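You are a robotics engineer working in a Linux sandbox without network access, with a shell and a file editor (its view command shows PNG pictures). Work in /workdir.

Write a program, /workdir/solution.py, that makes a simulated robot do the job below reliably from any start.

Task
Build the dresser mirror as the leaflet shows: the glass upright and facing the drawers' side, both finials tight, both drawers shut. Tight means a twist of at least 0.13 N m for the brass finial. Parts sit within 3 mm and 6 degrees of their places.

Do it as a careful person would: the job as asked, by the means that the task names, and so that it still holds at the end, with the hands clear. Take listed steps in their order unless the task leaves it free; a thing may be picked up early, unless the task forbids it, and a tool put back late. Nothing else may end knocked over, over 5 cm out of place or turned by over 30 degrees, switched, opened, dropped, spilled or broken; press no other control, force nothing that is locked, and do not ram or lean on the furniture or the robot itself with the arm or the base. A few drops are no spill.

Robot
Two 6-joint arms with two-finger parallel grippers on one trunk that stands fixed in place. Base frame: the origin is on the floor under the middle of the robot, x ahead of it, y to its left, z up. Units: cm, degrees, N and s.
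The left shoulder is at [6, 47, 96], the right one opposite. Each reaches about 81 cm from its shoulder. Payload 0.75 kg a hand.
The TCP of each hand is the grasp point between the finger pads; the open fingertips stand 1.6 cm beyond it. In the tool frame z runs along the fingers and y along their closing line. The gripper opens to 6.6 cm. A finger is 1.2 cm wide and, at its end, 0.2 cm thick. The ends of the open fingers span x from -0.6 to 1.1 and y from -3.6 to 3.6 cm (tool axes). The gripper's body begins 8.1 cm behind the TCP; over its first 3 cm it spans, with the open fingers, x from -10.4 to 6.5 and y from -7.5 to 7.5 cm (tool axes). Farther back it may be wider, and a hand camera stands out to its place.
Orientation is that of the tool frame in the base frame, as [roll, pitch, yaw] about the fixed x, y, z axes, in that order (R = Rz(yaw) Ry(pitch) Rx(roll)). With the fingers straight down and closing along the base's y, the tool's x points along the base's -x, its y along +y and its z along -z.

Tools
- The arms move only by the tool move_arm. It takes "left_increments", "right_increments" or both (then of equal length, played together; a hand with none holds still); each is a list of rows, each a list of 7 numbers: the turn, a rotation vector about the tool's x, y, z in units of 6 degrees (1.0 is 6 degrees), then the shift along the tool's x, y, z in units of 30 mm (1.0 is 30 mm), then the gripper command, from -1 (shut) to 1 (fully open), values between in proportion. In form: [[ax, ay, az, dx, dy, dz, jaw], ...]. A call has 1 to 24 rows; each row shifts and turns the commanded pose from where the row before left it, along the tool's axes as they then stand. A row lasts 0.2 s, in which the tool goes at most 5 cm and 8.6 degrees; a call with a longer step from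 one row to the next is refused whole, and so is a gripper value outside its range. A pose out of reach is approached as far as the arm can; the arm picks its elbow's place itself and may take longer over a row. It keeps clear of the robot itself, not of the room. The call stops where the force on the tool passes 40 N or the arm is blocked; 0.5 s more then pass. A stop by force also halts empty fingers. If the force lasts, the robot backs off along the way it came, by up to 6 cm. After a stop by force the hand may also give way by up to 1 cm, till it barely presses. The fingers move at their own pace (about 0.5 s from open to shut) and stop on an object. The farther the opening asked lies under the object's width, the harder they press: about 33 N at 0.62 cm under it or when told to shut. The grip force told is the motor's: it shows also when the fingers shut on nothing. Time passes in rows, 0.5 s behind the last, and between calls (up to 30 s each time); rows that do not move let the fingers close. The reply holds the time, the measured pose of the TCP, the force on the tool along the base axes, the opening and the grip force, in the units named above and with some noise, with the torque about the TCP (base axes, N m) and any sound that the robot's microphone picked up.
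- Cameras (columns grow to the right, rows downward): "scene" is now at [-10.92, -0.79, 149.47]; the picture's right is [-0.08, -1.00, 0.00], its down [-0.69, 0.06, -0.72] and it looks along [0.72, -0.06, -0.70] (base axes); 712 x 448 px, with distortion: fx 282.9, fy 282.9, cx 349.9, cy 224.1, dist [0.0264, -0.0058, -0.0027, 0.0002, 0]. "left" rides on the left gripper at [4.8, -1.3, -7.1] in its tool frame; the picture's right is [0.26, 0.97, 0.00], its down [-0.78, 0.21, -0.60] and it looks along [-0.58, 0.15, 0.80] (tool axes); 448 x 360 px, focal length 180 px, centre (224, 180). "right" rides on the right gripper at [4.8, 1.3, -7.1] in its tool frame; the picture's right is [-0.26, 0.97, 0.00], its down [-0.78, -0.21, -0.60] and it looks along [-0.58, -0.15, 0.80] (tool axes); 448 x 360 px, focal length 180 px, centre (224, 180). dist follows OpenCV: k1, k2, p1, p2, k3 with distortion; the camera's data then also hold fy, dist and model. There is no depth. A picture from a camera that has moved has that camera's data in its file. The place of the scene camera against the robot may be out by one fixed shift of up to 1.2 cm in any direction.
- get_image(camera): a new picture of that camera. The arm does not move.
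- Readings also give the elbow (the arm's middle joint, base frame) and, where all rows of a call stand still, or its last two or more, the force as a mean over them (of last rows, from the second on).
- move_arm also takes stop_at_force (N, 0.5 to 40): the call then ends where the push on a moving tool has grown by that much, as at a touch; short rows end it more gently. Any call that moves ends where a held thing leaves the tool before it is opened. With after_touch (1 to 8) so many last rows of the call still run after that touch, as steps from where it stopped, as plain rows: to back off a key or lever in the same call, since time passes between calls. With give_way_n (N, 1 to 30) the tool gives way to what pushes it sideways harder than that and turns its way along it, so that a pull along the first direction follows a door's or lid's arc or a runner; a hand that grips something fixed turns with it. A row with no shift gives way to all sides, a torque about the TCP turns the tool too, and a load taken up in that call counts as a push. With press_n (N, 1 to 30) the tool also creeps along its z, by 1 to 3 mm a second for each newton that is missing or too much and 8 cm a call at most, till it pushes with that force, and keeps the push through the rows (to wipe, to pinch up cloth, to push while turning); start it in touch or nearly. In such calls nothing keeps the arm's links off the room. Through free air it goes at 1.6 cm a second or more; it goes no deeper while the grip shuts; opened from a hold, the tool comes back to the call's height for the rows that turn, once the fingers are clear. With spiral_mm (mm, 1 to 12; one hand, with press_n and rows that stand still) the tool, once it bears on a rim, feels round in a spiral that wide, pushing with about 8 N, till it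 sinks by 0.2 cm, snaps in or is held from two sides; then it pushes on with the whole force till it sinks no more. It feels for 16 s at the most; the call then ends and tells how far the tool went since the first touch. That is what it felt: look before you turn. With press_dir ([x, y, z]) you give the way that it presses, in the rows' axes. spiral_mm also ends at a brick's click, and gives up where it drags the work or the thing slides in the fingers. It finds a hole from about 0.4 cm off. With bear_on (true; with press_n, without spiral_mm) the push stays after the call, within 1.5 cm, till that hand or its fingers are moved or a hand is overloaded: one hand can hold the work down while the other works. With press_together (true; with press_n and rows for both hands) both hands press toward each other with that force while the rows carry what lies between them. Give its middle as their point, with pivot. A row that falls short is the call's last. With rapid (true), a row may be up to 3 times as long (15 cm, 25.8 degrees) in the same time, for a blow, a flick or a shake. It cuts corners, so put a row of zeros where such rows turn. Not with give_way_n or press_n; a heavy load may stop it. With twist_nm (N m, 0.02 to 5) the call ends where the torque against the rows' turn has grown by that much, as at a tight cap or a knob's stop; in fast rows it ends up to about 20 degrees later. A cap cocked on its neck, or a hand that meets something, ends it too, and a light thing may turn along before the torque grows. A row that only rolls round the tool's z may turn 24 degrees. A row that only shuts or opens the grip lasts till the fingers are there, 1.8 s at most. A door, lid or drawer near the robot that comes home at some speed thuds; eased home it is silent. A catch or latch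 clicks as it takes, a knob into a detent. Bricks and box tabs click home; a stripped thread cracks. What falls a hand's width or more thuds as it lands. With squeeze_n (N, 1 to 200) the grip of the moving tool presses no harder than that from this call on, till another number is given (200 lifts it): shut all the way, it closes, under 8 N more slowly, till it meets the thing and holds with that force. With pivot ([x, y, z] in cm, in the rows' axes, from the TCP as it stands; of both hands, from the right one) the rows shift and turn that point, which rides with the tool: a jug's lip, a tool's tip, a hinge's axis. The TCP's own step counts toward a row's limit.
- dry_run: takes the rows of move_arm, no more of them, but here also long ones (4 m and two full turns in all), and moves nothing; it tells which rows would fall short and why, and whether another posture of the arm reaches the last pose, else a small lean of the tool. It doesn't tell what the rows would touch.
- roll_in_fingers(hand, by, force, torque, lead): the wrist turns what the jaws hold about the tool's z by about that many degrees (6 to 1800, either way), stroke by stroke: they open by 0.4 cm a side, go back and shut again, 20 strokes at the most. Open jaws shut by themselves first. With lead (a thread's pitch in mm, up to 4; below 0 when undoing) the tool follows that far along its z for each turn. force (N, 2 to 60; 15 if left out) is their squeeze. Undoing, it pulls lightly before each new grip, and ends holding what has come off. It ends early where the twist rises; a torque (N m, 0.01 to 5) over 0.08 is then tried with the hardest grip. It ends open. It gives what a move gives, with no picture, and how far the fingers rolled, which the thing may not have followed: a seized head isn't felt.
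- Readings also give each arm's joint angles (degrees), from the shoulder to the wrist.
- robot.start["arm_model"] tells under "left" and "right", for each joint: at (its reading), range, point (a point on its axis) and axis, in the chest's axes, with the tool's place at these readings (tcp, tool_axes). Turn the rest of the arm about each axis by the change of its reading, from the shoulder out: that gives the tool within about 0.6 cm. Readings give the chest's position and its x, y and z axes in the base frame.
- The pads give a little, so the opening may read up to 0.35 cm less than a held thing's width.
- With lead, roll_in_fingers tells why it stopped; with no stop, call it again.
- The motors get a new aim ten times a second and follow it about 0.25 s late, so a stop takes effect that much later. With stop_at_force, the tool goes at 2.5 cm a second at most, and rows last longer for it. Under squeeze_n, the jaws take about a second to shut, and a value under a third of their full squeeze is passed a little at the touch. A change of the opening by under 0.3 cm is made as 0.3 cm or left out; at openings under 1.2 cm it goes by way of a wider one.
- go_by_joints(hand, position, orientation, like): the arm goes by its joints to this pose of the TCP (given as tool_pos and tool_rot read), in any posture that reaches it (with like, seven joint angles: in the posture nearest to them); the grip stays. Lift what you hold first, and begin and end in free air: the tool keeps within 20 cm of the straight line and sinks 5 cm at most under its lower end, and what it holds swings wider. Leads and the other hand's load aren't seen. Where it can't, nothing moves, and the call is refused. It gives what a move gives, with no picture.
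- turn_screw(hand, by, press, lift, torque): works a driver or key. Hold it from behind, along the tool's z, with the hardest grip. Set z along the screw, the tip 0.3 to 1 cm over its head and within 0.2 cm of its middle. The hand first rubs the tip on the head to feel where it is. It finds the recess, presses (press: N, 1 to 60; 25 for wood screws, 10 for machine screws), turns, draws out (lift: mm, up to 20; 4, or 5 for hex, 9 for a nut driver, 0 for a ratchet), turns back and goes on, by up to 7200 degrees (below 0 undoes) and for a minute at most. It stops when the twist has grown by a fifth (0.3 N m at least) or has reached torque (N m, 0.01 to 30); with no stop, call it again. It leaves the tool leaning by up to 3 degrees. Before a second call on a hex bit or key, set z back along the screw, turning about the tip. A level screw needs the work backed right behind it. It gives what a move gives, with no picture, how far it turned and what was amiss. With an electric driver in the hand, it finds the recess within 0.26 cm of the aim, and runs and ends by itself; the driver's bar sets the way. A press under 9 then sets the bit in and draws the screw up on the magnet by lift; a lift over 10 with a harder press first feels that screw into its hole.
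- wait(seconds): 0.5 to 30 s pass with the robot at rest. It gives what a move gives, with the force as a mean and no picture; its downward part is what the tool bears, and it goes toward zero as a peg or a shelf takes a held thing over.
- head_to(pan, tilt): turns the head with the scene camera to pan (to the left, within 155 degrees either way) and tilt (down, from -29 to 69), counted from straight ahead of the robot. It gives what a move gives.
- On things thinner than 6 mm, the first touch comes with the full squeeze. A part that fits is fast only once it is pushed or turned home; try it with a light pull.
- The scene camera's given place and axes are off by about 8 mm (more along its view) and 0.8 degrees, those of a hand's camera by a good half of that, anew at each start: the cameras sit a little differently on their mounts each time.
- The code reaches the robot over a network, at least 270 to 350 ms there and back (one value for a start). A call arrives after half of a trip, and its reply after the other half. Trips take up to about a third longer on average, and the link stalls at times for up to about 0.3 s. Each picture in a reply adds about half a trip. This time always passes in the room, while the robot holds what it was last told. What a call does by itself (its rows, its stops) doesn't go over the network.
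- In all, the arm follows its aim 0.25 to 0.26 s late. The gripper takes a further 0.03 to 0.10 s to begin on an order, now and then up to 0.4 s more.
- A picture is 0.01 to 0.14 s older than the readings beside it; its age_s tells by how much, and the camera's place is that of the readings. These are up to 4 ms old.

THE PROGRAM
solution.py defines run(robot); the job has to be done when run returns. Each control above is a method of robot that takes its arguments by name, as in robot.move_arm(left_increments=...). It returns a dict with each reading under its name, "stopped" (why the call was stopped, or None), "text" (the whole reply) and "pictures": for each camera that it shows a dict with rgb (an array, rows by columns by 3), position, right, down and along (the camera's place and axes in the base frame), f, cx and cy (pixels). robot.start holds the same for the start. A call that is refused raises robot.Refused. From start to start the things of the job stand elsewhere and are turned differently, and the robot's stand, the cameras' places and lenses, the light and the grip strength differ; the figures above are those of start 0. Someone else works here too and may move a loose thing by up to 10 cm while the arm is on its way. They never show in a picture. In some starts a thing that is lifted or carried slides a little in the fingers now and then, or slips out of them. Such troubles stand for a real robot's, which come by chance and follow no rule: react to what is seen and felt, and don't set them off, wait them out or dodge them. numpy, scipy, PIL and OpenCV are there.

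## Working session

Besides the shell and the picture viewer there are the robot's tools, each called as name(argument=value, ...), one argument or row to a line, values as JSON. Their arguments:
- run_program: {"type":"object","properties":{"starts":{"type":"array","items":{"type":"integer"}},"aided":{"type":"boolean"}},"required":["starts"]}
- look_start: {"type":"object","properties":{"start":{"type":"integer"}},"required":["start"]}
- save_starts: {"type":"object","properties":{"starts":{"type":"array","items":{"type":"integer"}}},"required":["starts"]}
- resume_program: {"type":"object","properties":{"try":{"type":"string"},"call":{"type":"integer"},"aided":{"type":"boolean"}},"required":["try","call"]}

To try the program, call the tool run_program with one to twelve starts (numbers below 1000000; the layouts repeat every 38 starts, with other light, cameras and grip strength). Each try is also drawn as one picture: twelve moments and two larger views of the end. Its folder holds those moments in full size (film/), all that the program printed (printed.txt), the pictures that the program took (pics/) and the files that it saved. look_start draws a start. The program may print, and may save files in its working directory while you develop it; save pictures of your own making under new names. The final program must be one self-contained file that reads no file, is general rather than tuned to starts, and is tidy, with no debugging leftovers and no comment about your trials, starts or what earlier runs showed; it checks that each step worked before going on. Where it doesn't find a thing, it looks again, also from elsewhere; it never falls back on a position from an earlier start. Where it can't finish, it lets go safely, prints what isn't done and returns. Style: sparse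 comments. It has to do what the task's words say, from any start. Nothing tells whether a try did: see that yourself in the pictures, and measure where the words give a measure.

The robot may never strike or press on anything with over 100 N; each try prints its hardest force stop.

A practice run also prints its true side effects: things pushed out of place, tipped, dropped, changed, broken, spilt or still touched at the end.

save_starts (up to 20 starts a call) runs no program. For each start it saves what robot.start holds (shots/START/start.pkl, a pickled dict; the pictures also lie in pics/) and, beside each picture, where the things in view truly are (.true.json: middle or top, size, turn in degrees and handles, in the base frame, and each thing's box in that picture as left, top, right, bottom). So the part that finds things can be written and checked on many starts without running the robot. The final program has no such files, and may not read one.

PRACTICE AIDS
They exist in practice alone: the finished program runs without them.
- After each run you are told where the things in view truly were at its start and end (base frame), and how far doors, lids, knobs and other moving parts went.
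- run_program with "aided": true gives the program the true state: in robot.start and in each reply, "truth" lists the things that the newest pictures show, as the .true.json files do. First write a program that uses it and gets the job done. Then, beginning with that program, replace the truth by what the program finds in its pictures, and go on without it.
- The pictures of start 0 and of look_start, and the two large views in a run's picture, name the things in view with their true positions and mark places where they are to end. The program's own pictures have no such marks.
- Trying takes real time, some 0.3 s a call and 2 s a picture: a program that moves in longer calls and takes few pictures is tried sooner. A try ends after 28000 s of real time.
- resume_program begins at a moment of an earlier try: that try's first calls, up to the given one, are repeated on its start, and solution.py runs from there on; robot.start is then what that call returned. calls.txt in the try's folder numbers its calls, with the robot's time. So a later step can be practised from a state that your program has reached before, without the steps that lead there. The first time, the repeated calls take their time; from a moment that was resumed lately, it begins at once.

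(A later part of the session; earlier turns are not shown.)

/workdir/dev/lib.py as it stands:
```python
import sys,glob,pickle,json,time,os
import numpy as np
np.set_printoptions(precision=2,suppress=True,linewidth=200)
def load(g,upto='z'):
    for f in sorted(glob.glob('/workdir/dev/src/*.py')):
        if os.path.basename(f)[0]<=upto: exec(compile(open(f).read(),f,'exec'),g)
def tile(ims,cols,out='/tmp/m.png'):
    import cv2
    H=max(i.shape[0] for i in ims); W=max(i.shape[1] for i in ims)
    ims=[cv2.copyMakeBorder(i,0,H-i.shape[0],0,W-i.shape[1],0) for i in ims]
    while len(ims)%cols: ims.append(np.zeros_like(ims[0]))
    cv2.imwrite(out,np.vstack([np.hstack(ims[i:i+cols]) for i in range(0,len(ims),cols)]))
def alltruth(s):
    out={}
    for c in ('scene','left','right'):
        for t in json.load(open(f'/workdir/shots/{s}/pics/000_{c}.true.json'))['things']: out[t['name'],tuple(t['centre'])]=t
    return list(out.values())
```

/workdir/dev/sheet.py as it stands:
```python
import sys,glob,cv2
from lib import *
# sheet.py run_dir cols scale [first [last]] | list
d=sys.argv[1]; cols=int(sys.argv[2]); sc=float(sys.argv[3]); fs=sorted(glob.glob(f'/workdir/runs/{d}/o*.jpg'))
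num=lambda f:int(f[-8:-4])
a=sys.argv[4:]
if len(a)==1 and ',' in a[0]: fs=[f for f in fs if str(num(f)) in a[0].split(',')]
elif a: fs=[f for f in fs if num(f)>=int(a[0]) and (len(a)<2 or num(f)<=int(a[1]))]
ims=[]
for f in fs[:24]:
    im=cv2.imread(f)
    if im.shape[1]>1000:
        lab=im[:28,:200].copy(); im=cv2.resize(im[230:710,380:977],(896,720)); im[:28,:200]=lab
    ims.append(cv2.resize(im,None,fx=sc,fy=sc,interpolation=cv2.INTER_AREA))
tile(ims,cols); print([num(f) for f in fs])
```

```bash
cd /workdir/runs/014_start1; cut -c1-230 log.txt | head -330 | tail -300 | grep -v "^\[.*   mv" | head -150
```

```text
[5] head_to {'pan': 0, 'tilt': 46} -> None | 
[9] look head boa:0.85/487 
[10] look left boa:0.85/383 
[11] look right boa:0.77/283 
[11] find plinth True [(256, 0.88), (211, 0.78), (19, 0.38)] [51.91 -0.57 77.82]  pli err[-0.1 -0.6  0. ] t0 1.7s
[11] find mirror True [(276, 0.96)] [ 58.14 -25.6   81.92]  mir err[-0.4 -0.6 -0.1] t0 0.4s
[11] find upright True [(133, 0.91), (131, 0.75)] [42.35 23.98 76.73]  upr err[-0.2 -0.5 -0.1] t90 0.3s
[11] find upright True [(201, 0.94), (0, 0.93)] [36.36 23.98 76.73]  upr err[-0.1 -0.5 -0.1] t90 0.3s
[11] find rail True [(182, 0.95), (-58, 0.23), (-80, 0.25)] [ 46.25 -34.31  76.61]  rai err[-0.4 -0.7 -0.1] t0 0.8s
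[11] find drawer True [(223, 0.88), (172, 0.91), (137, 0.66)] [ 36.71 -11.38  76.62]  dra err[-0.4 -0.6 -0.1] t0 1.2s
[11] find drawer True [(172, 0.9), (63, 0.53), (-26, 0.39)] [53.68 20.07 76.63]  dra err[-0.1 -0.6 -0.1] t0 0.9s
[11] find finial True [(11, 0.9), (2, 0.64), (-2, 0.7)] [ 35.5  -31.97  76.01]  fin err[-0.4 -0.6 -0.1] t90 0.8s
[11] find finial True [(16, 0.9), (13, 0.89), (10, 0.78)] [ 34.1  -26.34  76.33]  fin err[-0.3 -0.4  0.2] t90 1.7s
[11] CHECKPOINT step
[11] slide [ 0.08  5.1   0.   -0.  ] [-0.5 -8.   0.   0. ] ['drawer'] [('right', np.int64(32), 15)]
[11] plan drawer right 0 cost 5.3 take 0.7 spot [ 59.21 -57.65  73.9 ]
[15] look right boa:1.00/111 pli:0.82/177 upr:0.84/76 dra:0.69/186  pli err[-0.2 -0.6 -0. ] t0
[17] look right boa:0.99/104 pli:0.87/156 upr:0.82/76 dra:0.62/161  pli err[-0.2 -0.6  0. ] t0
[19]   jaw r 0.0 -> 0.3 27.7 F [-0.7 -0.8  6.2]
[21] look right boa:0.89/9 pli:0.86/183 dra:0.84/89  dra err[-0.3 -0.6  0.4] t0 pli err[-0.2 -0.6 -0. ] t0
[23] look right dra:0.67/87  dra err[-0.7 -0.6  0.4] t5 pli err[-0.2 -0.6 -0. ] t0
[26]   jaw r 2.2 -> 2.22 0.0 F [-0.4 -0.7  2. ]
[28] look right dra:0.79/180  pli err[-0.2 -0.6 -0. ] t0
[28] slide [ 0.09  5.06  0.   -0.  ] [ 0. -8.  0.  0.] [] [('right', np.int64(32), 15)]
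[31] look right boa:1.00/99 pli:0.93/144 mir:0.87/35 rai:0.94/53  pli err[-0.2 -0.6 -0. ] t0
[33] look right boa:0.98/95 pli:0.92/134 mir:0.90/34 rai:0.95/38  pli err[-0.2 -0.6 -0. ] t0
[35]   jaw r 0.0 -> 1.66 28.2 F [6.6 7.8 9.3]
[37] look right fin:0.35/50 boa:0.94/36 pli:0.97/87 rai:0.97/72  pli err[-0.1 -0.4  0.3] t0 pli err[-0.1 -0.4  0.3] t0
[39] look right boa:0.96/24 pli:0.99/88 rai:1.00/23 fin:0.74/57  pli err[-0.2 -0.4  0.2] t0 pli err[-0.2 -0.4  0.2] t0
[40]   jaw r 2.78 -> 2.74 0.0 F [ 8.3  4.9 -2.6]
[42] look right boa:0.92/34 pli:0.99/147 rai:0.98/45 fin:0.78/57  pli err[-0.2 -0.5  0. ] t0
[43] look head boa:0.99/345 pli:0.82/182 upr:0.94/116 upr:0.80/115 rai:0.88/124 dra:0.91/86 fin:0.91/56 fin:0.94/27  pli err[-0.3 -0.5  0. ] t0
[43] slide [ 0.17 -6.61  0.   -0.08] [ 0. -8.  0.  0.] [] [('left', np.int64(0), 3)]
[48] look left boa:0.77/73 pli:0.99/127 upr:0.95/180 upr:0.88/130  pli err[-0.2 -0.6  0. ] t0
[50] look left boa:0.77/56 pli:0.95/110 upr:0.96/165 upr:0.80/102  pli err[-0.2 -0.6  0. ] t0
[52]   jaw l 0.0 -> 0.0 22.0 F [ 0.1 -1.9 13.6]
[53]   jaw l 2.78 -> 2.81 0.2 F [ 0.3 -1.6  2.7]
[54] TROUBLE the fingers missed the plinth
[54] CHECKPOINT step
[54] slide [ 0.18 -6.59  0.   -0.08] [-0.5 -8.   0.   0. ] [] [('left', np.int64(1), 3)]
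[57] look left boa:0.99/148 pli:1.00/147 upr:0.93/270 upr:0.97/153 dra:1.00/32  pli err[-0.3 -0.7  0. ] t0
[59] look left boa:0.98/132 pli:0.98/126 upr:0.93/252 upr:0.97/136 dra:1.00/30  pli err[-0.3 -0.7  0. ] t0
[64]   jaw l 0.0 -> 1.66 28.4 F [ 2.6 -2.4  8.5]
[66] look left boa:0.89/140 pli:1.00/90 upr:0.94/253 upr:0.97/133 dra:0.84/19  pli err[-0.2 -0.7  0.1] t0 pli err[-0.2 -0.7  0.1] t0
[67]   jaw l 2.78 -> 2.74 0.5 F [ 4.  -3.3 -4.4]
[69] look left boa:0.98/192 pli:1.00/149 upr:0.95/276 upr:0.99/158 dra:0.96/87  pli err[-0.2 -0.7  0. ] t0
[70] look head boa:0.97/368 pli:0.83/207 mir:0.92/164 upr:0.93/112 upr:0.90/121 rai:0.90/126 dra:0.82/82 dra:1.00/26 fin:0.89/55 fin:0.83/24  pli err[-0.2 -0.6  0. ] t0
[70] plan upright left 94 cost 6.7 take 0.7 spot [38.5  11.58 81.75]
[72] look left boa:0.99/153 upr:0.92/114 upr:0.99/168 dra:0.97/63  pli err[-0.2 -0.6  0. ] t0
[74] look left boa:0.99/143 upr:0.92/92 upr:0.98/160 dra:0.96/27  pli err[-0.2 -0.6  0. ] t0
[76]   jaw l 0.0 -> 1.89 28.0 F [-0.1  1.1  5.9]
[78] look left boa:0.99/80 upr:0.99/134 upr:0.95/140 dra:0.97/34  upr err[ 0.  -0.6 -0. ] t90 pli err[-0.2 -0.6  0. ] t0
[81] look left boa:1.00/156 pli:1.00/153 upr:0.82/9 upr:0.97/107 rai:0.99/88 dra:0.96/53 dra:0.61/23 fin:0.61/8  upr err[-0.2 -0.6 -0. ] t91 pli err[-0.2 -0.6  0. ] t0
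[84]   jaw l 4.4 -> 4.4 0.1 F [-1.8  0.5  2.6]
[86] look left boa:1.00/203 pli:1.00/243 upr:0.93/99 rai:0.97/93 dra:0.92/92 dra:0.78/18 fin:0.90/67 fin:0.88/46  pli err[-0.2 -0.6  0. ] t0
[86] plan upright right 92 cost 1.4 take 1.4 direct
[89] look right boa:0.98/216 pli:1.00/261 upr:0.88/119 rai:1.00/12 fin:0.77/72 fin:0.78/53  pli err[-0.2 -0.6  0. ] t0
[91] look right boa:0.98/184 pli:0.99/242 upr:0.77/112 rai:1.00/13 fin:0.86/68 fin:0.67/60  pli err[-0.2 -0.6  0. ] t0
[94]   jaw r 0.0 -> 1.92 28.2 F [ -9.2 -11.3   1.5]
[96] look right boa:1.00/118 pli:1.00/183 upr:0.91/16 upr:0.92/71 fin:0.76/7  upr err[-0.1 -0.6 -0.2] t89 pli err[-0.2 -0.6  0. ] t0
[99] look right boa:0.99/96 upr:1.00/102 dra:0.89/138  upr err[-0.  -0.3  0.2] t1 pli err[-0.2 -0.6  0.1] t0
[101] look left boa:0.91/152 pli:0.93/423 mir:0.85/160 upr:0.99/188 upr:0.97/259 rai:0.97/61 dra:0.93/82 dra:0.94/150  upr err[ 0.  -0.5  0.1] t1 pli err[-0.1 -0.6  0. ] t0
[103] look right boa:0.99/120 upr:1.00/98 dra:0.89/170  upr err[ 0.  -0.4  0. ] t0 pli err[-0.1 -0.6  0. ] t0
[104] look left boa:0.86/154 pli:0.92/423 mir:0.87/113 upr:0.99/188 upr:0.98/259 rai:0.88/57 dra:0.93/83 dra:0.95/142  upr err[ 0.  -0.5  0. ] t0 pli err[-0.1 -0.6  0. ] t0
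[104]   lined [[0.15, 0.02, -0.17]]
[106] look right boa:0.99/121 upr:1.00/98 dra:0.92/159  upr err[ 0.  -0.5  0.1] t0 pli err[-0.1 -0.6  0. ] t0
[107] look left boa:0.89/151 pli:0.91/421 mir:0.91/113 upr:0.98/190 upr:0.98/258 rai:0.86/59 dra:0.94/81 dra:0.93/139  upr err[ 0.  -0.5  0. ] t0 pli err[-0.1 -0.6  0. ] t0
[107]   lined [[0.06, 0.01, -0.2]]
[107] CHECKPOINT lined
[108] move_arm {'press_n': 18, 'press_dir': [0.9691294666651863, 0.007274338978703724, 0.24644504627538089]} -> None | right joints allow a turn about the tool's z of: [300.0, -40.0]
[109] look left boa:0.93/149 pli:0.94/432 mir:0.88/80 upr:0.98/190 upr:0.96/236 rai:0.90/59 dra:0.94/82 dra:0.95/140  upr err[ 0.1 -0.5 -0. ] t1 pli err[-0.1 -0.6  0. ] t0
[110] look right boa:0.96/136 pli:1.00/16 upr:1.00/98 dra:0.84/193  upr err[ 0.1 -0.5  0. ] t1 pli err[-0.1 -0.6  0. ] t0
[110]   misfit [[-0.02, 0.05, 1.34]]
[111] move_arm {'press_n': 26, 'press_dir': [0.9689848238947154, 0.007765255572270955, 0.24699820215464077]} -> None | right joints allow a turn about the tool's z of: [300.0, -40.0]
[112] look left boa:0.94/154 pli:0.89/422 mir:0.94/53 upr:0.96/191 upr:0.96/203 rai:0.93/58 dra:0.96/78 dra:0.96/141  upr err[ 0.1 -0.5 -0. ] t1 pli err[-0.1 -0.6  0. ] t0
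[113] look right boa:0.98/135 pli:0.89/38 upr:1.00/94 dra:0.80/205  upr err[ 0.1 -0.5  0. ] t1 pli err[-0.1 -0.6  0. ] t0
[113]   misfit [[-0.03, 0.04, 0.13]]
[114]   jaw r 4.4 -> 4.44 0.0 F [-7.  -5.8  3. ]
[116] look right boa:0.98/159 pli:0.98/63 upr:0.99/216 dra:0.86/226  pli err[-0.1 -0.5  0. ] t0
[117] look left boa:0.96/153 pli:0.90/427 mir:0.91/74 upr:0.98/191 upr:0.96/218 rai:0.90/58 dra:0.94/81 dra:0.92/146  pli err[-0.1 -0.6  0. ] t0
[117]   released [-0.02  0.08  0.05 -0.08  0.01 -2.65]
[117] CHECKPOINT step
[117] plan upright left 140 cost 1.2 take 1.1 direct
[121] look left boa:0.96/212 pli:0.88/56 upr:1.00/207 dra:0.76/172  pli err[ 0.1 -0.3  0.1] t0
[123] look left boa:0.95/187 pli:0.89/46 upr:0.99/191 dra:0.85/115  pli err[ 0.1 -0.2  0.1] t0
[125]   jaw l 0.0 -> 1.92 28.3 F [-8.5  2.3  6.7]
[127] look left boa:0.96/147 pli:0.75/71 upr:0.94/153 dra:0.82/212  upr err[ 0.3 -0.5 -0. ] t90 pli err[ 0.2 -0.2  0.1] t0
[130] look left boa:0.99/211 mir:0.93/326 upr:0.89/161 dra:0.81/48 fin:0.84/68 fin:0.79/50  upr err[-0.2 -0.5  0.1] t1 pli err[ 0.2 -0.3  0.1] t0
[132] look right boa:0.95/156 pli:0.90/389 mir:0.91/191 upr:0.99/243 upr:0.97/56 rai:0.97/73 dra:0.89/44  upr err[-0.1 -0.5  0. ] t1 pli err[-0.1 -0.5  0.1] t0
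[134] look left boa:0.98/210 pli:1.00/26 mir:0.91/321 upr:0.91/206 dra:0.86/52 fin:0.83/66 fin:0.78/53  upr err[-0.1 -0.5  0.1] t1 pli err[-0.1 -0.5  0.1] t0
[135] look right boa:0.95/161 pli:0.87/391 mir:0.92/185 upr:0.96/240 upr:0.98/54 rai:0.96/75 dra:0.86/35  upr err[-0.1 -0.6  0.1] t1 pli err[-0.1 -0.5  0.1] t0
[135]   lined [[0.08, -0.07, 0.29]]
[137] look left boa:0.99/211 pli:1.00/43 mir:0.92/325 upr:0.89/200 dra:0.87/54 fin:0.89/65 fin:0.80/52  upr err[-0.  -0.6  0. ] t0 pli err[-0.1 -0.5  0.1] t0
[138] look right boa:0.96/155 pli:0.87/401 mir:0.91/190 upr:0.98/245 upr:0.98/52 rai:0.98/74 dra:0.88/32  upr err[-0.  -0.6  0. ] t0 pli err[-0.1 -0.5  0.1] t0
[138]   lined [[-0.16, -0.19, -0.29]]
[139]   lined [[-0.16, -0.21, -0.38]]
[140]   lined [[0.06, 0.09, -0.04]]
[141]   lined [[-0.05, 0.07, -0.03]]
[141] CHECKPOINT lined
[142] move_arm {'press_n': 18, 'press_dir': [0.6769020717864871, -0.05904096752804371, 0.7337014034091214]} -> None | left joints allow a turn about the tool's z of: [110.0, -230.0]
[143] look right boa:0.96/164 pli:0.90/436 mir:0.90/191 upr:0.97/246 upr:0.97/49 rai:0.98/78 dra:0.91/35  upr err[ 0.  -0.5  0. ] t1 pli err[-0.1 -0.5  0.1] t0
[144] look left boa:0.99/207 pli:1.00/28 mir:0.93/335 upr:0.87/200 dra:0.93/57 fin:0.91/64 fin:0.81/51  upr err[-0.1 -0.5  0. ] t1 pli err[-0.1 -0.5  0.1] t0
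[144]   misfit [[0.23, 0.25, 2.42]]
[147] look left boa:0.96/211 pli:1.00/37 mir:0.92/332 upr:0.90/199 dra:0.91/54 fin:0.89/72 fin:0.71/51  upr err[-0.1 -0.6  0.1] t1 pli err[-0.1 -0.5  0.1] t0
[148] look right boa:0.93/142 pli:0.89/438 mir:0.91/194 upr:0.98/244 upr:0.84/49 rai:0.98/76 dra:0.86/31  upr err[-0.1 -0.6  0.1] t1 pli err[-0.1 -0.5  0.1] t0
[148]   lined [[0.16, 0.25, -0.44]]
[150] look left boa:0.98/210 pli:1.00/37 mir:0.93/325 upr:0.90/199 dra:0.96/52 fin:0.89/67 fin:0.76/52  upr err[-0.1 -0.5  0.1] t1 pli err[-0.1 -0.5  0.1] t0
[151] look right boa:0.95/143 pli:0.92/436 mir:0.91/183 upr:0.96/243 upr:0.99/48 rai:0.98/76 dra:0.84/32  upr err[-0.1 -0.5  0.1] t1 pli err[-0.1 -0.5  0.1] t0
[151]   lined [[0.15, 0.24, -0.44]]
[152]   lined [[0.21, 0.16, -0.46]]
[153]   lined [[0.03, -0.02, -0.7]]
[154]   lined [[-0.27, -0.04, -0.74]]
[155]   lined [[-0.33, -0.04, -0.72]]
[156]   lined [[-0.33, -0.03, -0.46]]
[156] CHECKPOINT lined
[157] move_arm {'press_n': 18, 'press_dir': [0.6501220182245068, -0.044027642676732856, 0.758553180798831], 'spiral_mm': 3} -> None | left joints allow a turn about the tool's z of: [100.0, -240.0] the left tool went since the fir
[158] look right boa:0.95/127 pli:0.91/446 mir:0.92/184 upr:0.96/233 upr:1.00/45 rai:0.98/76 dra:0.73/31  upr err[ 0.1 -0.5  0. ] t3 pli err[-0.1 -0.5  0.1] t0
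[159] look left boa:0.98/213 pli:1.00/13 mir:0.92/357 upr:0.89/204 dra:0.93/56 fin:0.86/74 fin:0.79/57  upr err[-0.1 -0.5  0.1] t3 pli err[-0.1 -0.5  0.1] t0
[159]   misfit [[1.09, 0.85, 2.08]]
[162] look left boa:0.98/210 pli:1.00/15 mir:0.91/352 upr:0.90/203 dra:0.87/56 fin:0.85/71 fin:0.81/51  upr err[-0.  -0.6  0.1] t5 pli err[-0.1 -0.5  0.1] t0
[163] look right boa:0.93/129 pli:0.91/448 mir:0.90/183 upr:0.99/234 upr:0.99/46 rai:0.98/78 dra:0.90/33  upr err[-0.  -0.6  0.1] t5 pli err[-0.1 -0.5  0.1] t0
[163]   lined [[1.04, 0.85, -0.39]]
[165] look left boa:0.96/210 pli:1.00/12 mir:0.92/350 upr:0.86/204 dra:0.94/47 fin:0.88/75 fin:0.70/57  upr err[-0.  -0.6  0. ] t3 pli err[-0.1 -0.5  0.1] t0
[166] look right boa:0.93/129 pli:0.91/446 mir:0.92/180 upr:0.94/244 upr:1.00/47 rai:0.99/79 dra:0.90/32  upr err[-0.  -0.5  0. ] t3 pli err[-0.1 -0.5  0.1] t0
[166]   lined [[1.1, 0.91, -0.46]]
[167]   lined [[1.27, 0.8, -0.53]]
[168]   lined [[1.39, 0.81, -0.61]]
[169]   lined [[0.95, 0.67, -0.71]]
[170]   lined [[1.37, 0.68, -0.78]]
[171]   lined [[1.0, 0.6, -0.87]]
[171] CHECKPOINT lined
[172] move_arm {'press_n': 18, 'press_dir': [0.6254797116823813, -0.10582669621509004, 0.7730302973635149], 'spiral_mm': 3} -> None | left joints allow a turn about the tool's z of: [100.0, -250.0] the left tool went since the fir
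[173] look right boa:0.97/126 pli:0.91/443 mir:0.92/180 upr:0.81/218 upr:0.99/44 rai:0.98/79 dra:0.76/33  upr err[ 0.3 -0.5 -0.8] t2 pli err[-0.1 -0.5  0.1] t0
[174] look left boa:0.96/208 pli:1.00/15 mir:0.92/364 upr:0.76/204 dra:0.89/64 fin:0.91/76 fin:0.88/57  upr err[ 0.  -0.6 -0.7] t2 pli err[-0.1 -0.5  0.1] t0
[174]   misfit [[1.02, 0.64, 1.27]]
[175] move_arm {'press_n': 26, 'press_dir': [0.6440085896032993, -0.09388997392807243, 0.7592348841517723]} -> None | left joints allow a turn about the tool's z of: [100.0, -250.0]
[176] look right boa:0.97/126 pli:0.90/451 mir:0.92/179 upr:0.97/236 upr:0.99/43 rai:0.98/80 dra:0.81/32  upr err[ 0.2 -0.5 -0.1] t2 pli err[-0.1 -0.5  0.1] t0
[177] look left boa:0.95/211 pli:1.00/13 mir:0.89/372 upr:0.87/203 dra:0.91/70 fin:0.94/75 fin:0.84/60  upr err[-0.  -0.6  0.1] t2 pli err[-0.1 -0.5  0.1] t0
[177]   misfit [[1.13, 0.6, 2.09]]
[180] look left boa:0.97/197 pli:1.00/10 mir:0.91/376 upr:0.91/202 dra:0.91/73 fin:0.87/79 fin:0.76/56  upr err[-0.  -0.6  0.1] t4 pli err[-0.1 -0.5  0.1] t0
[181] look right boa:0.97/127 pli:0.91/440 mir:0.92/180 upr:0.99/243 upr:0.99/43 rai:0.99/80 dra:0.71/34  upr err[ 0.  -0.6  0.1] t4 pli err[-0.1 -0.5  0.1] t0
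[181]   lined [[1.06, 0.69, -0.43]]
[183] look left boa:0.97/196 mir:0.91/390 upr:0.94/203 dra:0.93/77 fin:0.94/77 fin:0.69/58  upr err[-0.1 -0.6  0.1] t4 pli err[-0.1 -0.5  0.1] t0
[184] look right boa:0.94/128 pli:0.92/440 mir:0.91/179 upr:0.98/253 upr:0.99/44 rai:0.99/81 dra:0.78/32  upr err[-0.1 -0.5  0.1] t4 pli err[-0.1 -0.5  0.1] t0
[184]   lined [[1.03, 0.68, -0.42]]
[185]   lined [[1.57, 1.34, 0.39]]
[186]   lined [[1.6, 1.42, 0.54]]
[187]   lined [[1.42, 1.12, 0.36]]
[188]   lined [[1.45, 1.16, 0.44]]
[189]   lined [[1.29, 0.88, 0.3]]
```

View /workdir/runs/014_start1/film.png

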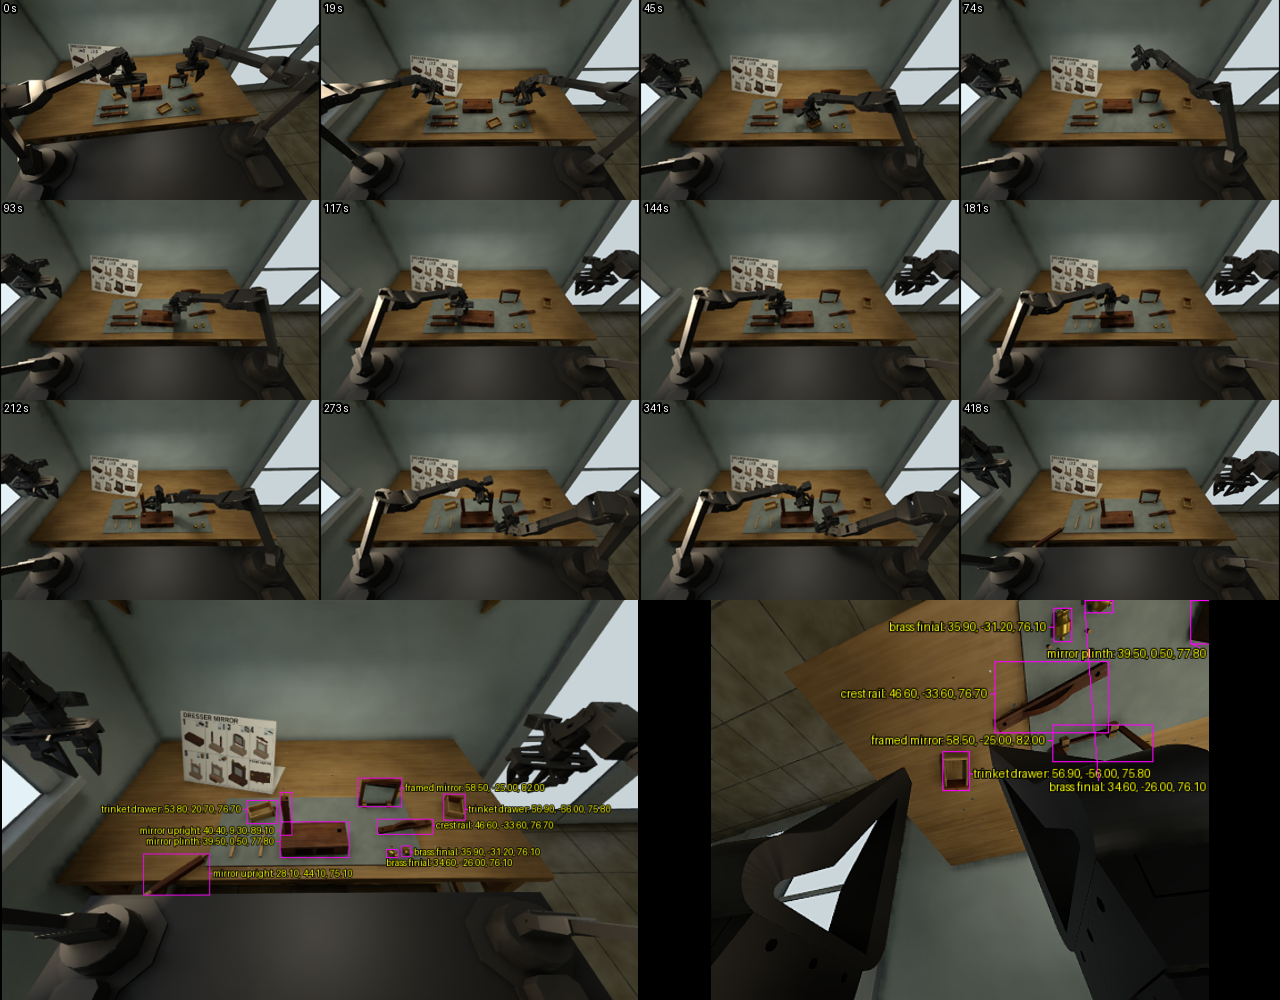

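```bash
cd /workdir/runs/014_start1; awk -F'[][]' '$2>=127 && $2<=197' log.txt | grep -v " look " | cut -c1-330
```

```text
[129]   mv l 31 at [40.9 -8.1 96.4] miss [-0.09 -0.04 -0.22  0.08 -0.24 -0.14] F [-3.4  4.3  0.9] w 1.92
[131]   mv r 20 at [ 32.9 -13.3  86.7] miss [-0.07 -0.08 -0.22 -0.12  0.25 -0.24] F [0.2 0.4 2.7] w 6.59
[133]   mv l 5 at [40.7 -8.3 94.6] miss [-0.08 -0.03  0.29 -0.35 -0.08  0.05] F [ 2.8 -2.7  4. ] w 1.92
[135]   lined [[0.08, -0.07, 0.29]]
[136]   mv l 2 at [40.7 -8.2 94. ] miss [-0.11  0.1  -0.31  0.3   0.38 -0.1 ] F [-10.6  11.4  -2.3] w 1.92
[138]   lined [[-0.16, -0.19, -0.29]]
[139]   mv l 2 at [40.6 -8.2 93.9] miss [-0.11  0.08 -0.38  0.32  0.44 -0.04] F [-9.3  8.3 -1.6] w 1.92
[139]   lined [[-0.16, -0.21, -0.38]]
[140]   mv l 2 at [40.8 -8.3 94.2] miss [ 0.08 -0.01 -0.04 -0.21 -0.03  0.16] F [ 4.4 -5.  -3.6] w 1.92
[140]   lined [[0.06, 0.09, -0.04]]
[141]   mv l 2 at [40.8 -8.2 94.2] miss [ 0.08  0.06 -0.03 -0.01  0.04  0.28] F [ 1.4 -2.1 -5.5] w 1.92
[141]   lined [[-0.05, 0.07, -0.03]]
[141] CHECKPOINT lined
[142] move_arm {'press_n': 18, 'press_dir': [0.6769020717864871, -0.05904096752804371, 0.7337014034091214]} -> None | left joints allow a turn about the tool's z of: [110.0, -230.0]
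[144]   misfit [[0.23, 0.25, 2.42]]
[145]   mv l 2 at [40.8 -8.3 94. ] miss [-0.02  0.03 -0.5  -0.11 -0.28  0.02] F [  9.5 -10.4  -1.2] w 1.92
[146]   mv l 2 at [40.8 -8.3 93.9] miss [ 0.07  0.02 -0.43 -0.9  -0.77  0.08] F [-7.4  9.   2.5] w 1.92
[148]   lined [[0.16, 0.25, -0.44]]
[149]   mv l 2 at [40.8 -8.3 93.8] miss [ 0.08  0.04 -0.45 -0.82 -0.62  0.19] F [-4.1  5.5  4.4] w 1.92
[151]   lined [[0.15, 0.24, -0.44]]
[152]   mv l 2 at [40.8 -8.3 93.8] miss [-0.   -0.03 -0.47 -0.76 -0.72  0.11] F [-7.6  8.9  2.9] w 1.92
[152]   lined [[0.21, 0.16, -0.46]]
[153]   mv l 2 at [40.7 -8.3 93.6] miss [-0.04  0.02 -0.7  -0.22 -0.11  0.05] F [-9.6 10.   0.5] w 1.92
[153]   lined [[0.03, -0.02, -0.7]]
[154]   mv l 3 at [40.7 -8.1 93.5] miss [-0.06  0.18 -0.74  0.37 -0.08 -0.14] F [-0.9  0.6 -7. ] w 1.92
[154]   lined [[-0.27, -0.04, -0.74]]
[155]   mv l 3 at [40.7 -8.1 93.6] miss [-0.05  0.22 -0.71  0.47 -0.01 -0.02] F [ 5.4 -6.  -4.4] w 1.92
[155]   lined [[-0.33, -0.04, -0.72]]
[156]   mv l 3 at [40.8 -8.1 93.8] miss [ 0.01  0.22 -0.46  0.48  0.23  0.25] F [-2.2  1.1 -5.6] w 1.92
[156]   lined [[-0.33, -0.03, -0.46]]
[156] CHECKPOINT lined
[157] move_arm {'press_n': 18, 'press_dir': [0.6501220182245068, -0.044027642676732856, 0.758553180798831], 'spiral_mm': 3} -> None | left joints allow a turn about the tool's z of: [100.0, -240.0] the left tool went since the first touch: [0.18, -0.03, -0.3]
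[159]   misfit [[1.09, 0.85, 2.08]]
[160]   mv l 3 at [41.2 -9.  93.5] miss [-0.16 -0.25 -0.68 -3.61 -1.45 -0.85] F [ 4.2 -7.3 10.3] w 1.96
[161]   mv l 3 at [40.9 -8.5 93.4] miss [ 0.23 -0.15 -0.57 -4.26 -2.62 -0.47] F [ 0.4 -1.1 11.4] w 1.92
[163]   lined [[1.04, 0.85, -0.39]]
[164]   mv l 3 at [41.1 -8.7 93.3] miss [ 0.37 -0.38 -0.58 -4.48 -2.27  0.07] F [-7.2  8.1 20. ] w 1.92
[166]   lined [[1.1, 0.91, -0.46]]
[167]   mv l 3 at [40.9 -8.6 93.2] miss [ 0.17 -0.24 -0.63 -4.56 -3.03 -0.64] F [ 6.5 -8.3 12.3] w 1.92
[167]   lined [[1.27, 0.8, -0.53]]
[168]   mv l 3 at [41.1 -8.7 93.1] miss [ 0.34 -0.42 -0.7  -4.28 -2.27 -0.39] F [-8.1  9.3 19.8] w 1.92
[168]   lined [[1.39, 0.81, -0.61]]
[169]   mv l 3 at [40.8 -8.4 93.1] miss [ 0.1  -0.08 -0.79 -3.85 -2.73 -0.84] F [ 0.7  0.9 12.7] w 1.92
[169]   lined [[0.95, 0.67, -0.71]]
[170]   mv l 3 at [41.  -8.8 93. ] miss [ 0.24 -0.45 -0.86 -4.08 -2.16 -0.54] F [-8.1  8.7 19.3] w 1.92
[170]   lined [[1.37, 0.68, -0.78]]
[171]   mv l 3 at [40.8 -8.5 92.9] miss [ 0.06 -0.16 -0.95 -3.74 -2.6  -0.99] F [-1.6  1.6 11.1] w 1.92
[171]   lined [[1.0, 0.6, -0.87]]
[171] CHECKPOINT lined
[172] move_arm {'press_n': 18, 'press_dir': [0.6254797116823813, -0.10582669621509004, 0.7730302973635149], 'spiral_mm': 3} -> None | left joints allow a turn about the tool's z of: [100.0, -250.0] the left tool went since the first touch: [0.2, -0.55, -0.25]
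[174]   misfit [[1.02, 0.64, 1.27]]
[175] move_arm {'press_n': 26, 'press_dir': [0.6440085896032993, -0.09388997392807243, 0.7592348841517723]} -> None | left joints allow a turn about the tool's z of: [100.0, -250.0]
[177]   misfit [[1.13, 0.6, 2.09]]
[178]   mv l 3 at [ 40.4 -10.1  92.6] miss [-0.55 -0.84 -0.66 -4.55 -2.43 -3.49] F [ 5.7 -6.8 17.9] w 1.96
[179]   mv l 5 at [40.9 -8.8 92.3] miss [ 0.19 -0.55 -0.77 -4.91 -2.39 -2.87] F [ 6.5 -8.4 20.9] w 1.92
[181]   lined [[1.06, 0.69, -0.43]]
[182]   mv l 3 at [40.7 -9.1 92.1] miss [ 0.03 -0.79 -0.59 -5.33 -2.8  -3.39] F [ 6.6 -7.6 17.5] w 1.92
[184]   lined [[1.03, 0.68, -0.42]]
[185]   mv l 3 at [41.2 -8.9 92.9] miss [ 0.43 -0.55  0.26 -4.84 -5.01 -3.47] F [ 7.7 -9.8 12.5] w 1.92
[185]   lined [[1.57, 1.34, 0.39]]
[186]   mv l 3 at [41.2 -8.8 93. ] miss [ 0.5  -0.5   0.4  -5.26 -5.1  -3.2 ] F [ 5.5 -5.6 10.6] w 1.92
[186]   lined [[1.6, 1.42, 0.54]]
[187]   mv l 3 at [40.9 -8.7 92.8] miss [ 0.21 -0.44  0.23 -4.65 -5.02 -3.67] F [ 7.1 -6.4  9.1] w 1.92
[187]   lined [[1.42, 1.12, 0.36]]
[188]   mv l 3 at [40.9 -8.7 92.9] miss [ 0.22 -0.41  0.3  -4.96 -5.18 -3.21] F [ 7.  -7.5  9.3] w 1.92
[188]   lined [[1.45, 1.16, 0.44]]
[189]   mv l 3 at [40.7 -8.6 92.8] miss [ 0.01 -0.33  0.18 -4.58 -4.82 -3.7 ] F [-2.2  2.8  8.9] w 1.92
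[189]   lined [[1.29, 0.88, 0.3]]
[189] CHECKPOINT lined
[190] move_arm {'press_n': 18, 'press_dir': [0.791513577402717, -0.11618753003832961, 0.6000055955161964], 'spiral_mm': 3} -> None | left joints allow a turn about the tool's z of: [70.0, -280.0] the left tool went since the first touch: [-0.13, -0.27, 0.48] the left wrist leant on something, up to 34 N hardest press of base, tr
[192]   misfit [[1.65, 1.28, 3.36]]
[193] move_arm {} -> stopped in row 4 (left hand): the force on the tool passed its limit at 40 N (the readings are from after the stop); the commanded pose is now the measured one | left joints allow a turn about the tool's z of: [50.0, -290.0] the left wrist leant on something, up to 41 N hardest press of base, trunk or arm so
[193]   mv l 3 at [40.6 -9.8 95.3] miss [-0.   -0.85  2.75 -7.43 -8.84 -5.78] F [ 5.7 -4.7  0.8] w 1.92
[193] TROUBLE the left arm was stopped: stopped in row 4 (left hand): the force on the tool passed its limit at 40 N (the readings are from after the stop); the commanded pose is now the measured one
[193] CHECKPOINT step
[193] plan upright right 84 cost 0.3 take 0.3 direct
[194]   mv l 22 at [ 31.7  49.6 109.3] miss [-0.23  0.29  0.68 -0.77 -0.96  0.11] F [7.  0.2 3.3] w 1.92
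[194] TROUBLE the right arm cannot reach that far
[194] CHECKPOINT step
[194] plan upright left 115 cost 0.9 take 0.8 direct
[195]   mv r 19 at [ 31.9 -49.4 108.5] miss [-0.03 -0.08 -0.12 -0.    0.14 -0.09] F [ 2.1  0.7 -3.8] w 4.4
[196] move_arm {} -> None | left joints allow a turn about the tool's z of: [170.0, -170.0] heard: thud hardest press of base, trunk or arm so far: 41 N stops so far: 1, the hardest at 40 N
[196]   mv l 5 at [ 32.8  50.  114.8] miss [-0.3   0.13  0.04 -0.44 -0.11  0.23] F [-7.3  0.4 -7.4] w 4.4
[197] find upright True [(66, 0.95), (56, 0.92), (54, 0.93)] [28.53 43.8  75.04]  upr err[ 0.4 -0.3 -0.1] t90 1.7s
[197] TROUBLE the upright is not where it was
[197] CHECKPOINT end
[197] cpu 45.353193792
```

```bash
cd /workdir/dev; python3 sheet.py 014_start1 3 0.5 50,108,112,137,138,143,144,158,159
```

```text
[50, 112, 137, 138, 143, 144, 158, 159]
```

View /tmp/m.png

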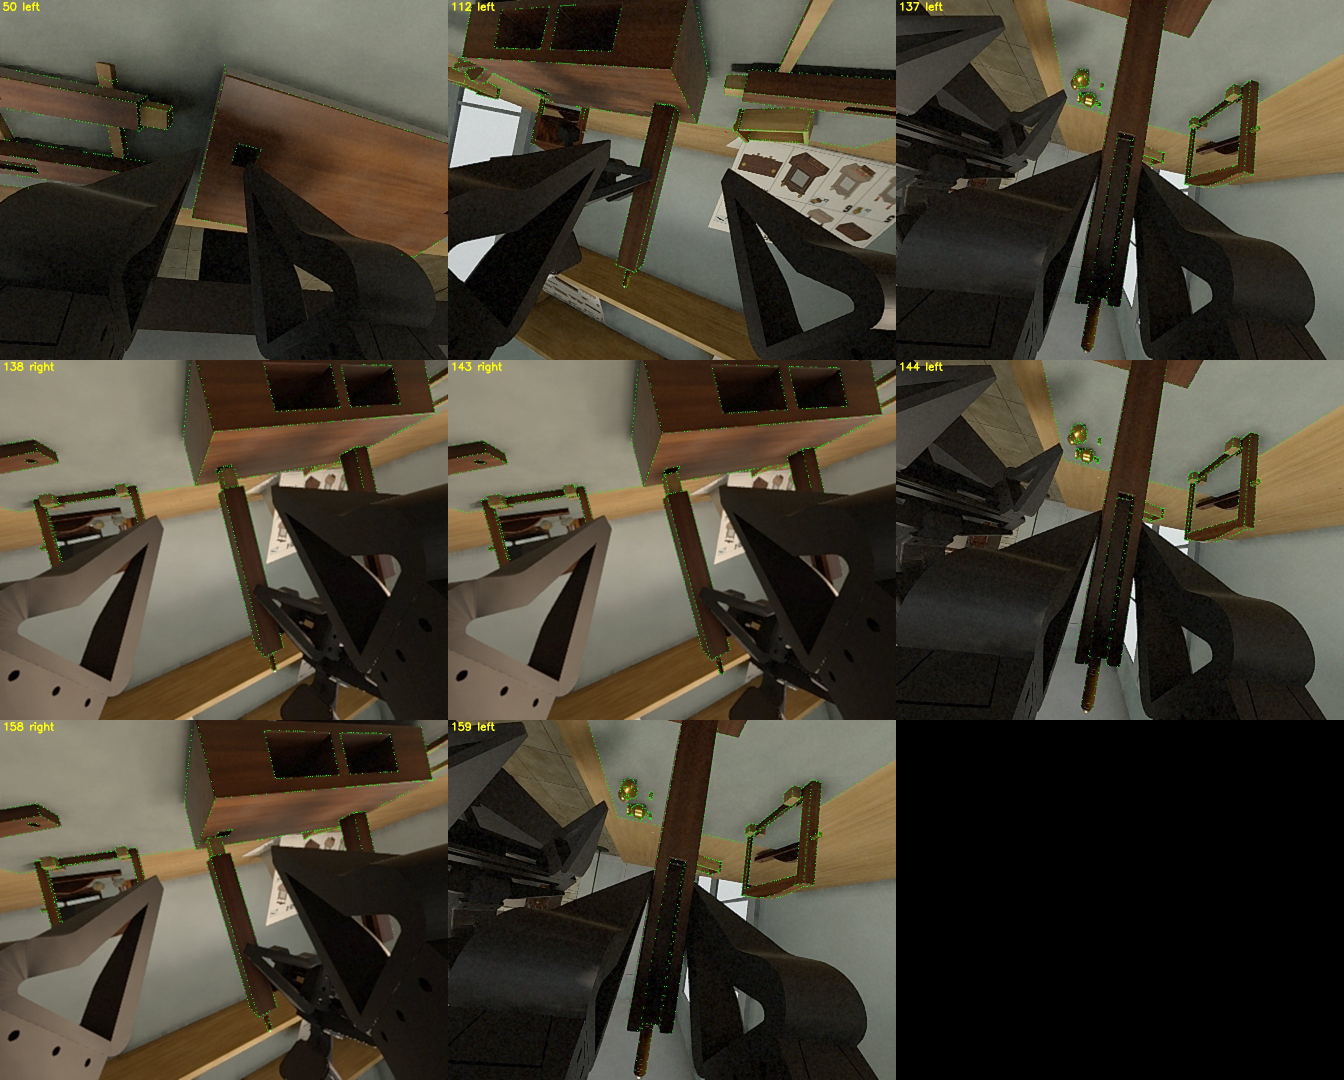

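```bash
cd /workdir/dev; for i in 3 4 5 6 7; do echo "== ex$i"; head -c 1500 ex$i.py; done; ls ../runs; sed -n '105,112p;140,146p;155,160p' ../runs/014_start1/calls.txt | cut -c1-200
```

```text
== ex3
def run(robot):
    b=Bot(robot)
    b.go('left',pose(rpy([180,0,180]),[36,40,108]))
    for tag,R,p in [('a',rpy([180,0,180]),[30,-6,106]),('b',rpy([180,0,90]),[30,-6,106]),('c',frame([0,1,0],[0,0,-1]),[34,0,112]),('d',rpy([180,0,270]),[30,-6,106])]:
        b.go('right',pose(R,p))
        T=b.T('right'); c=T[:3,3]-T[:3,2]*6
        V=b.view('left',c,[0.1,-1,-.05],27,pix=(224,90),low=90)
        b.go('left',V); b.snap('left','ext'+tag)
    b.go('left',pose(rpy([180,0,180]),[36,40,108]))
    b.go('right',pose(rpy([180,0,180]),[30,-40,108]))
    h='left'
    def rd(r): return np.round(r[h+'_tool_pos'],2),np.round(np.array(r[h+'_joint angles'])[[0,1,3,4,5,6]],1),r[h+'_contact_force']
    T0=pose(rpy([180,0,180]),[42,15,95]); r=b.go(h,T0); print('target',T0[:3,3],np.degrees(ik(h,T0)[0]),*rd(r))
    for name,ax in (('z down',5),('x back',3),('y left',4)):
        print(name)
        for s in [1]*7+[-1]*9:
            row=[0.]*6+[1]; row[ax]=s*0.3/3
            r=b.call('move_arm',left_increments=[row]); print(s,*rd(r))
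    r=b.call('wait',seconds=3); print(*rd(r))
    pickle.dump(b.log,open('log.pkl','wb'))
== ex4
def run(robot):
    b=Bot(robot); rng=np.random.default_rng(1); log=[]
    Tc={h:b.T(h) for h in SIDE}
    qc={h:b.q(h) for h in SIDE}
    def move(qs,n,pad=0):
        k={}
        for h in SIDE:
            poses=[fk(h,qc[h]+(qs[h]-qc[h])*min(1,i/n)) for i in range(1,n+1+pad)]
            k[h+'_increments']=b.rows(h,poses,fk(h,qc[h])); qc[h]=qs[h]
        for i in range(0,n+pad,24):
            r=b.call('move_arm',**{a:v[i:i+24] for a,v in k.items()})
            if r['stopped']: print(r['stopped'])
        log.append(dict(qc=dict(qc),q={h:b.q(h) for h in SIDE},T={h:b.T(h) for h in SIDE},n=n,pad=pad,t=r['clock'],F={h:r[h+'_contact_force'] for h in SIDE},M={h:r[h+'_moment'] for h in SIDE},text=r['text']))
    log.append(dict(qc=dict(qc),q=dict(qc),T=dict(Tc),n=0,pad=0,t=0))
    for rep in range(10):
        qs={}
        for h in SIDE:
            while True:
                s=SIDE[h]
                p=np.array([rng.uniform(32,52),s*rng.uniform(20,34),rng.uniform(96,106)])
                z=unit([rng.uniform(-.2,.8),-s*rng.uniform(-.3,.8),-1]); a=rng.uniform(-3,3)
                sol=ik(h,pose(frame(z,[math.cos(a),math.sin(a),0]),p))
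                if sol and margin(sol[0])>15 and sol[0][4]>.4 and sol[0][2]>.6 and abs(sol[0][3])<1.2 and abs(sol[0][5]-qc[h][5])<2: break
            qs[h]=sol[0]
        n=int(max(np.degrees(np.abs(qs[h]-qc[h]).sum())/6 for h in SIDE))+1
        move(qs,n)
        move(qs,1)
        for k in range(12):
            sd=[.3,.6,1.2,3][k%4]
       == ex5
def run(robot):
    w=World(robot); from_truth(w,robot.start['truth']); rng=np.random.default_rng(int(w.board.mean[0,3]*10+w.board.mean[1,3]+100))
    log=[]; pics=[]
    for arm in w.arms:
        pic=w.shoot(arm); w.fit(pic,list(arm.fingers.values())); w.absorb(pic)
    def reset(arm,q):
        T=forward(arm.side,q)
        r=w.call('go_by_joints',hand=arm.name,position=T[:3,3].tolist(),orientation=Rotation.from_matrix(T[:3,:3]).as_euler('xyz',degrees=True).tolist(),like=np.insert(np.degrees(q),2,0).tolist())
        arm.aim=q; return r
    REST=np.radians([-5,-25,110,0,85,0])
    for arm in w.arms: reset(arm,REST)
    def rec(arm,tag,target):
        log.append(dict(tag=tag,side=arm.side,aim=arm.aim,read=arm.joints.read,lead=arm.lead,target=target-arm.joints.error(),F=arm.force))
    def snap(arm,tag):
        name=arm.name; r=w.call('get_image',camera=name); pic=Picture(r['pictures'][name]); pic.camera=arm.camera; w.balance(pic)
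        T0=arm.camera.pose(); bad=w.absorb(pic); say(tag,deg6(gap(T0,arm.camera.pose())),[p.kind for p in bad],np.degrees(arm.joints.mean))
        pics.append((tag,name,{k:v for k,v in r.items() if k!='pictures'},r['pictures'][name],arm.lead,arm.camera.pose(),arm.camera.mean))
    for arm in w.arms:
        s=arm.side
        for rep in range(9):
            while True:
                p=np.array([rng.uniform(30,56),s*rng.uniform(-5,34),rng.uniform(95,104)])
                z=unit([rng.uniform(-.2,1),-s*rng.uniform(-.3,1),-1]); a=rng.uniform(-3.== ex6
def run(robot):
    w=Builder(robot)
    try:
        w.find_board(); w.survey(); checkpoint(w,'surveyed')
        w.place_plinth(); checkpoint(w,'placed')
    except Exception:
        say(traceback.format_exc()); print(traceback.format_exc()[-300:])
    say('cpu',time.process_time()-DEV['t0'])
== ex7
def run(robot):
    w=Builder(robot); rng=np.random.default_rng(1); log=[]
    for arm in w.arms: w.withdraw(arm)
    for arm in w.arms:
        q0=inverse(arm.side,pose(frame([.3,-.4*arm.side,-1],[1,0,0]),[42,10*arm.side,103]))
        for step,n,still in ((.04,1,1),(.1,1,1),(.25,1,1),(.5,1,1),(.5,5,1),(.25,1,5),(1,1,1),(.1,4,1),(.25,1,0)):
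            sg=rng.choice([-1,1],6); d=np.radians(sg*step)
            arm.follow(arm.paced([arm.angles(),q0-np.radians(sg*5)]))
            arm.follow(np.linspace(arm.angles(),q0-np.radians(sg*2.5),6)[1:],still=2)
            rec=[(arm.aim,arm.joints.read)]
            for k in range(9):
                rows=[]; a=arm.aim
                for i in range(n): rows+=arm.rows_to(a+d*(i+1)/n)
                arm.play(rows+arm.rows_to(arm.aim)*still); rec.append((arm.aim,arm.joints.read))
            arm.play(arm.rows_to(arm.aim)); rec.append((arm.aim,arm.joints.read))
            log.append((arm.side,step,n,still,sg,np.array(rec)))
        w.withdraw(arm)
    pickle.dump(log,open('log.pkl','wb'))
002_start1
004_start33
005_start23
006_start2
006_start23
006_start5
006_start6
007_start2
007_start5
007_start6
008_start1
008_start11
008_start2
008_start4
008_start6
008_start8
009_start0
009_start1
009_start13
009_start26
010_start2
010_start5
011_start0
011_start1
011_start13
011_start26
012_start1
013_start1
014_start0
014_start1
014_start13
014_start26
105 223.3 s move_arm
106 223.7 s get_image
107 224.3 s get_image
108 225.9 s move_arm
109 226.2 s get_image
110 226.9 s get_image
111 228.5 s move_arm
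112 228.8 s get_image
140 283.4 s move_arm
141 284.8 s move_arm
142 286.1 s move_arm
143 286.4 s get_image
144 287.2 s get_image
145 288.9 s move_arm
146 290.4 s move_arm
155 301.7 s move_arm
156 303.4 s move_arm
157 323.2 s move_arm
158 323.7 s get_image
159 325.0 s get_image
160 327.5 s move_arm
```

```bash
cd /workdir/dev; cat > /tmp/a1.py <<'E'
import pickle,numpy as np
np.set_printoptions(precision=2,suppress=True,linewidth=200)
log=pickle.load(open('/workdir/runs/010_start2/log.pkl','rb'))
for side,step,n,still,sg,rec in log[:9]:
    if step in(.04,.1,.5) :
        print(side,step,n,still)
        d=np.degrees(rec[:,1]-rec[0,1])*sg
        print(d.T)
E
python3 /tmp/a1.py
```

```text
1 0.04 1 1
[[-0.   -0.02  0.02  0.04  0.11  0.12  0.13  0.24  0.25  0.29  0.27]
 [ 0.   -0.02  0.01  0.05  0.15  0.13  0.09  0.19  0.24  0.21  0.24]
 [ 0.    0.16  0.35  0.35  0.25  0.36  0.54  0.44  0.58  0.78  0.81]
 [ 0.   -0.09 -0.06 -0.    0.17  0.18  0.19  0.25  0.26  0.36  0.27]
 [-0.    0.06  0.28  0.21  0.14  0.24  0.37  0.23  0.56  0.8   0.78]
 [-0.   -0.06 -0.   -0.21 -0.01  0.01  0.02  0.11  0.17  0.26  0.2 ]]
1 0.1 1 1
[[ 0.    0.05  0.21  0.46  0.57  0.59  0.63  0.67  0.79  0.87  0.88]
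 [ 0.    0.1   0.31  0.5   0.45  0.64  0.69  0.91  1.09  1.3   1.33]
 [-0.    0.21  0.38  0.59  0.58  0.73  0.85  0.97  1.1   1.42  1.52]
 [-0.    0.03  0.    0.49  0.57  0.57  0.6   0.61  0.59  0.67  0.68]
 [ 0.    0.29  0.39  0.41  0.38  0.66  0.73  0.94  0.98  1.35  1.42]
 [-0.    0.19  0.2   0.23  0.22  0.43  0.37  0.56  0.74  0.97  0.95]]
1 0.5 1 1
[[-0.    0.49  0.96  1.57  1.93  2.51  3.06  3.68  4.12  4.64  4.65]
 [-0.    0.63  1.06  1.51  2.03  2.62  3.04  3.71  4.24  4.46  4.52]
 [ 0.    0.58  0.97  1.43  1.94  2.52  2.68  3.5   4.09  4.14  4.21]
 [ 0.    0.41  0.92  1.65  1.76  2.59  3.01  3.77  4.19  4.63  4.63]
 [ 0.    0.36  1.45  1.93  1.94  2.31  3.45  3.62  3.85  4.75  4.73]
 [ 0.    0.78  1.37  1.7   2.54  2.65  3.18  3.47  4.25  4.77  4.76]]
1 0.5 5 1
[[ 0.    0.36  1.1   1.44  1.85  2.57  2.9   3.27  3.94  4.51  4.51]
 [-0.    0.54  1.16  1.58  2.06  2.63  3.26  3.67  4.09  4.57  4.57]
 [-0.    0.5   1.07  1.56  2.    2.68  2.94  3.75  4.11  4.72  4.79]
 [ 0.    0.84  1.11  1.58  2.31  2.58  3.33  4.08  4.16  4.63  4.57]
 [-0.    0.46  1.17  1.5   1.91  2.27  3.03  3.39  3.76  4.09  4.17]
 [-0.    0.64  0.92  1.76  2.32  2.51  3.3   3.91  4.17  4.71  4.63]]
1 0.1 4 1
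[[-0.    0.11  0.3   0.34  0.55  0.55  0.69  0.92  0.95  0.99  0.97]
 [-0.    0.16  0.24  0.43  0.44  0.68  0.81  0.82  0.96  1.12  1.15]
 [-0.    0.19  0.24  0.27  0.56  0.61  0.51  0.64  0.61  0.68  0.68]
 [-0.    0.37  0.29  0.37  0.34  0.69  0.67  0.75  1.12  1.09  1.18]
 [-0.    0.23  0.31  0.53  0.46  1.11  1.22  1.09  1.32  1.59  1.63]
 [ 0.    0.21  0.16  0.38  0.45  0.77  0.69  0.91  0.91  0.96  1.  ]]
```

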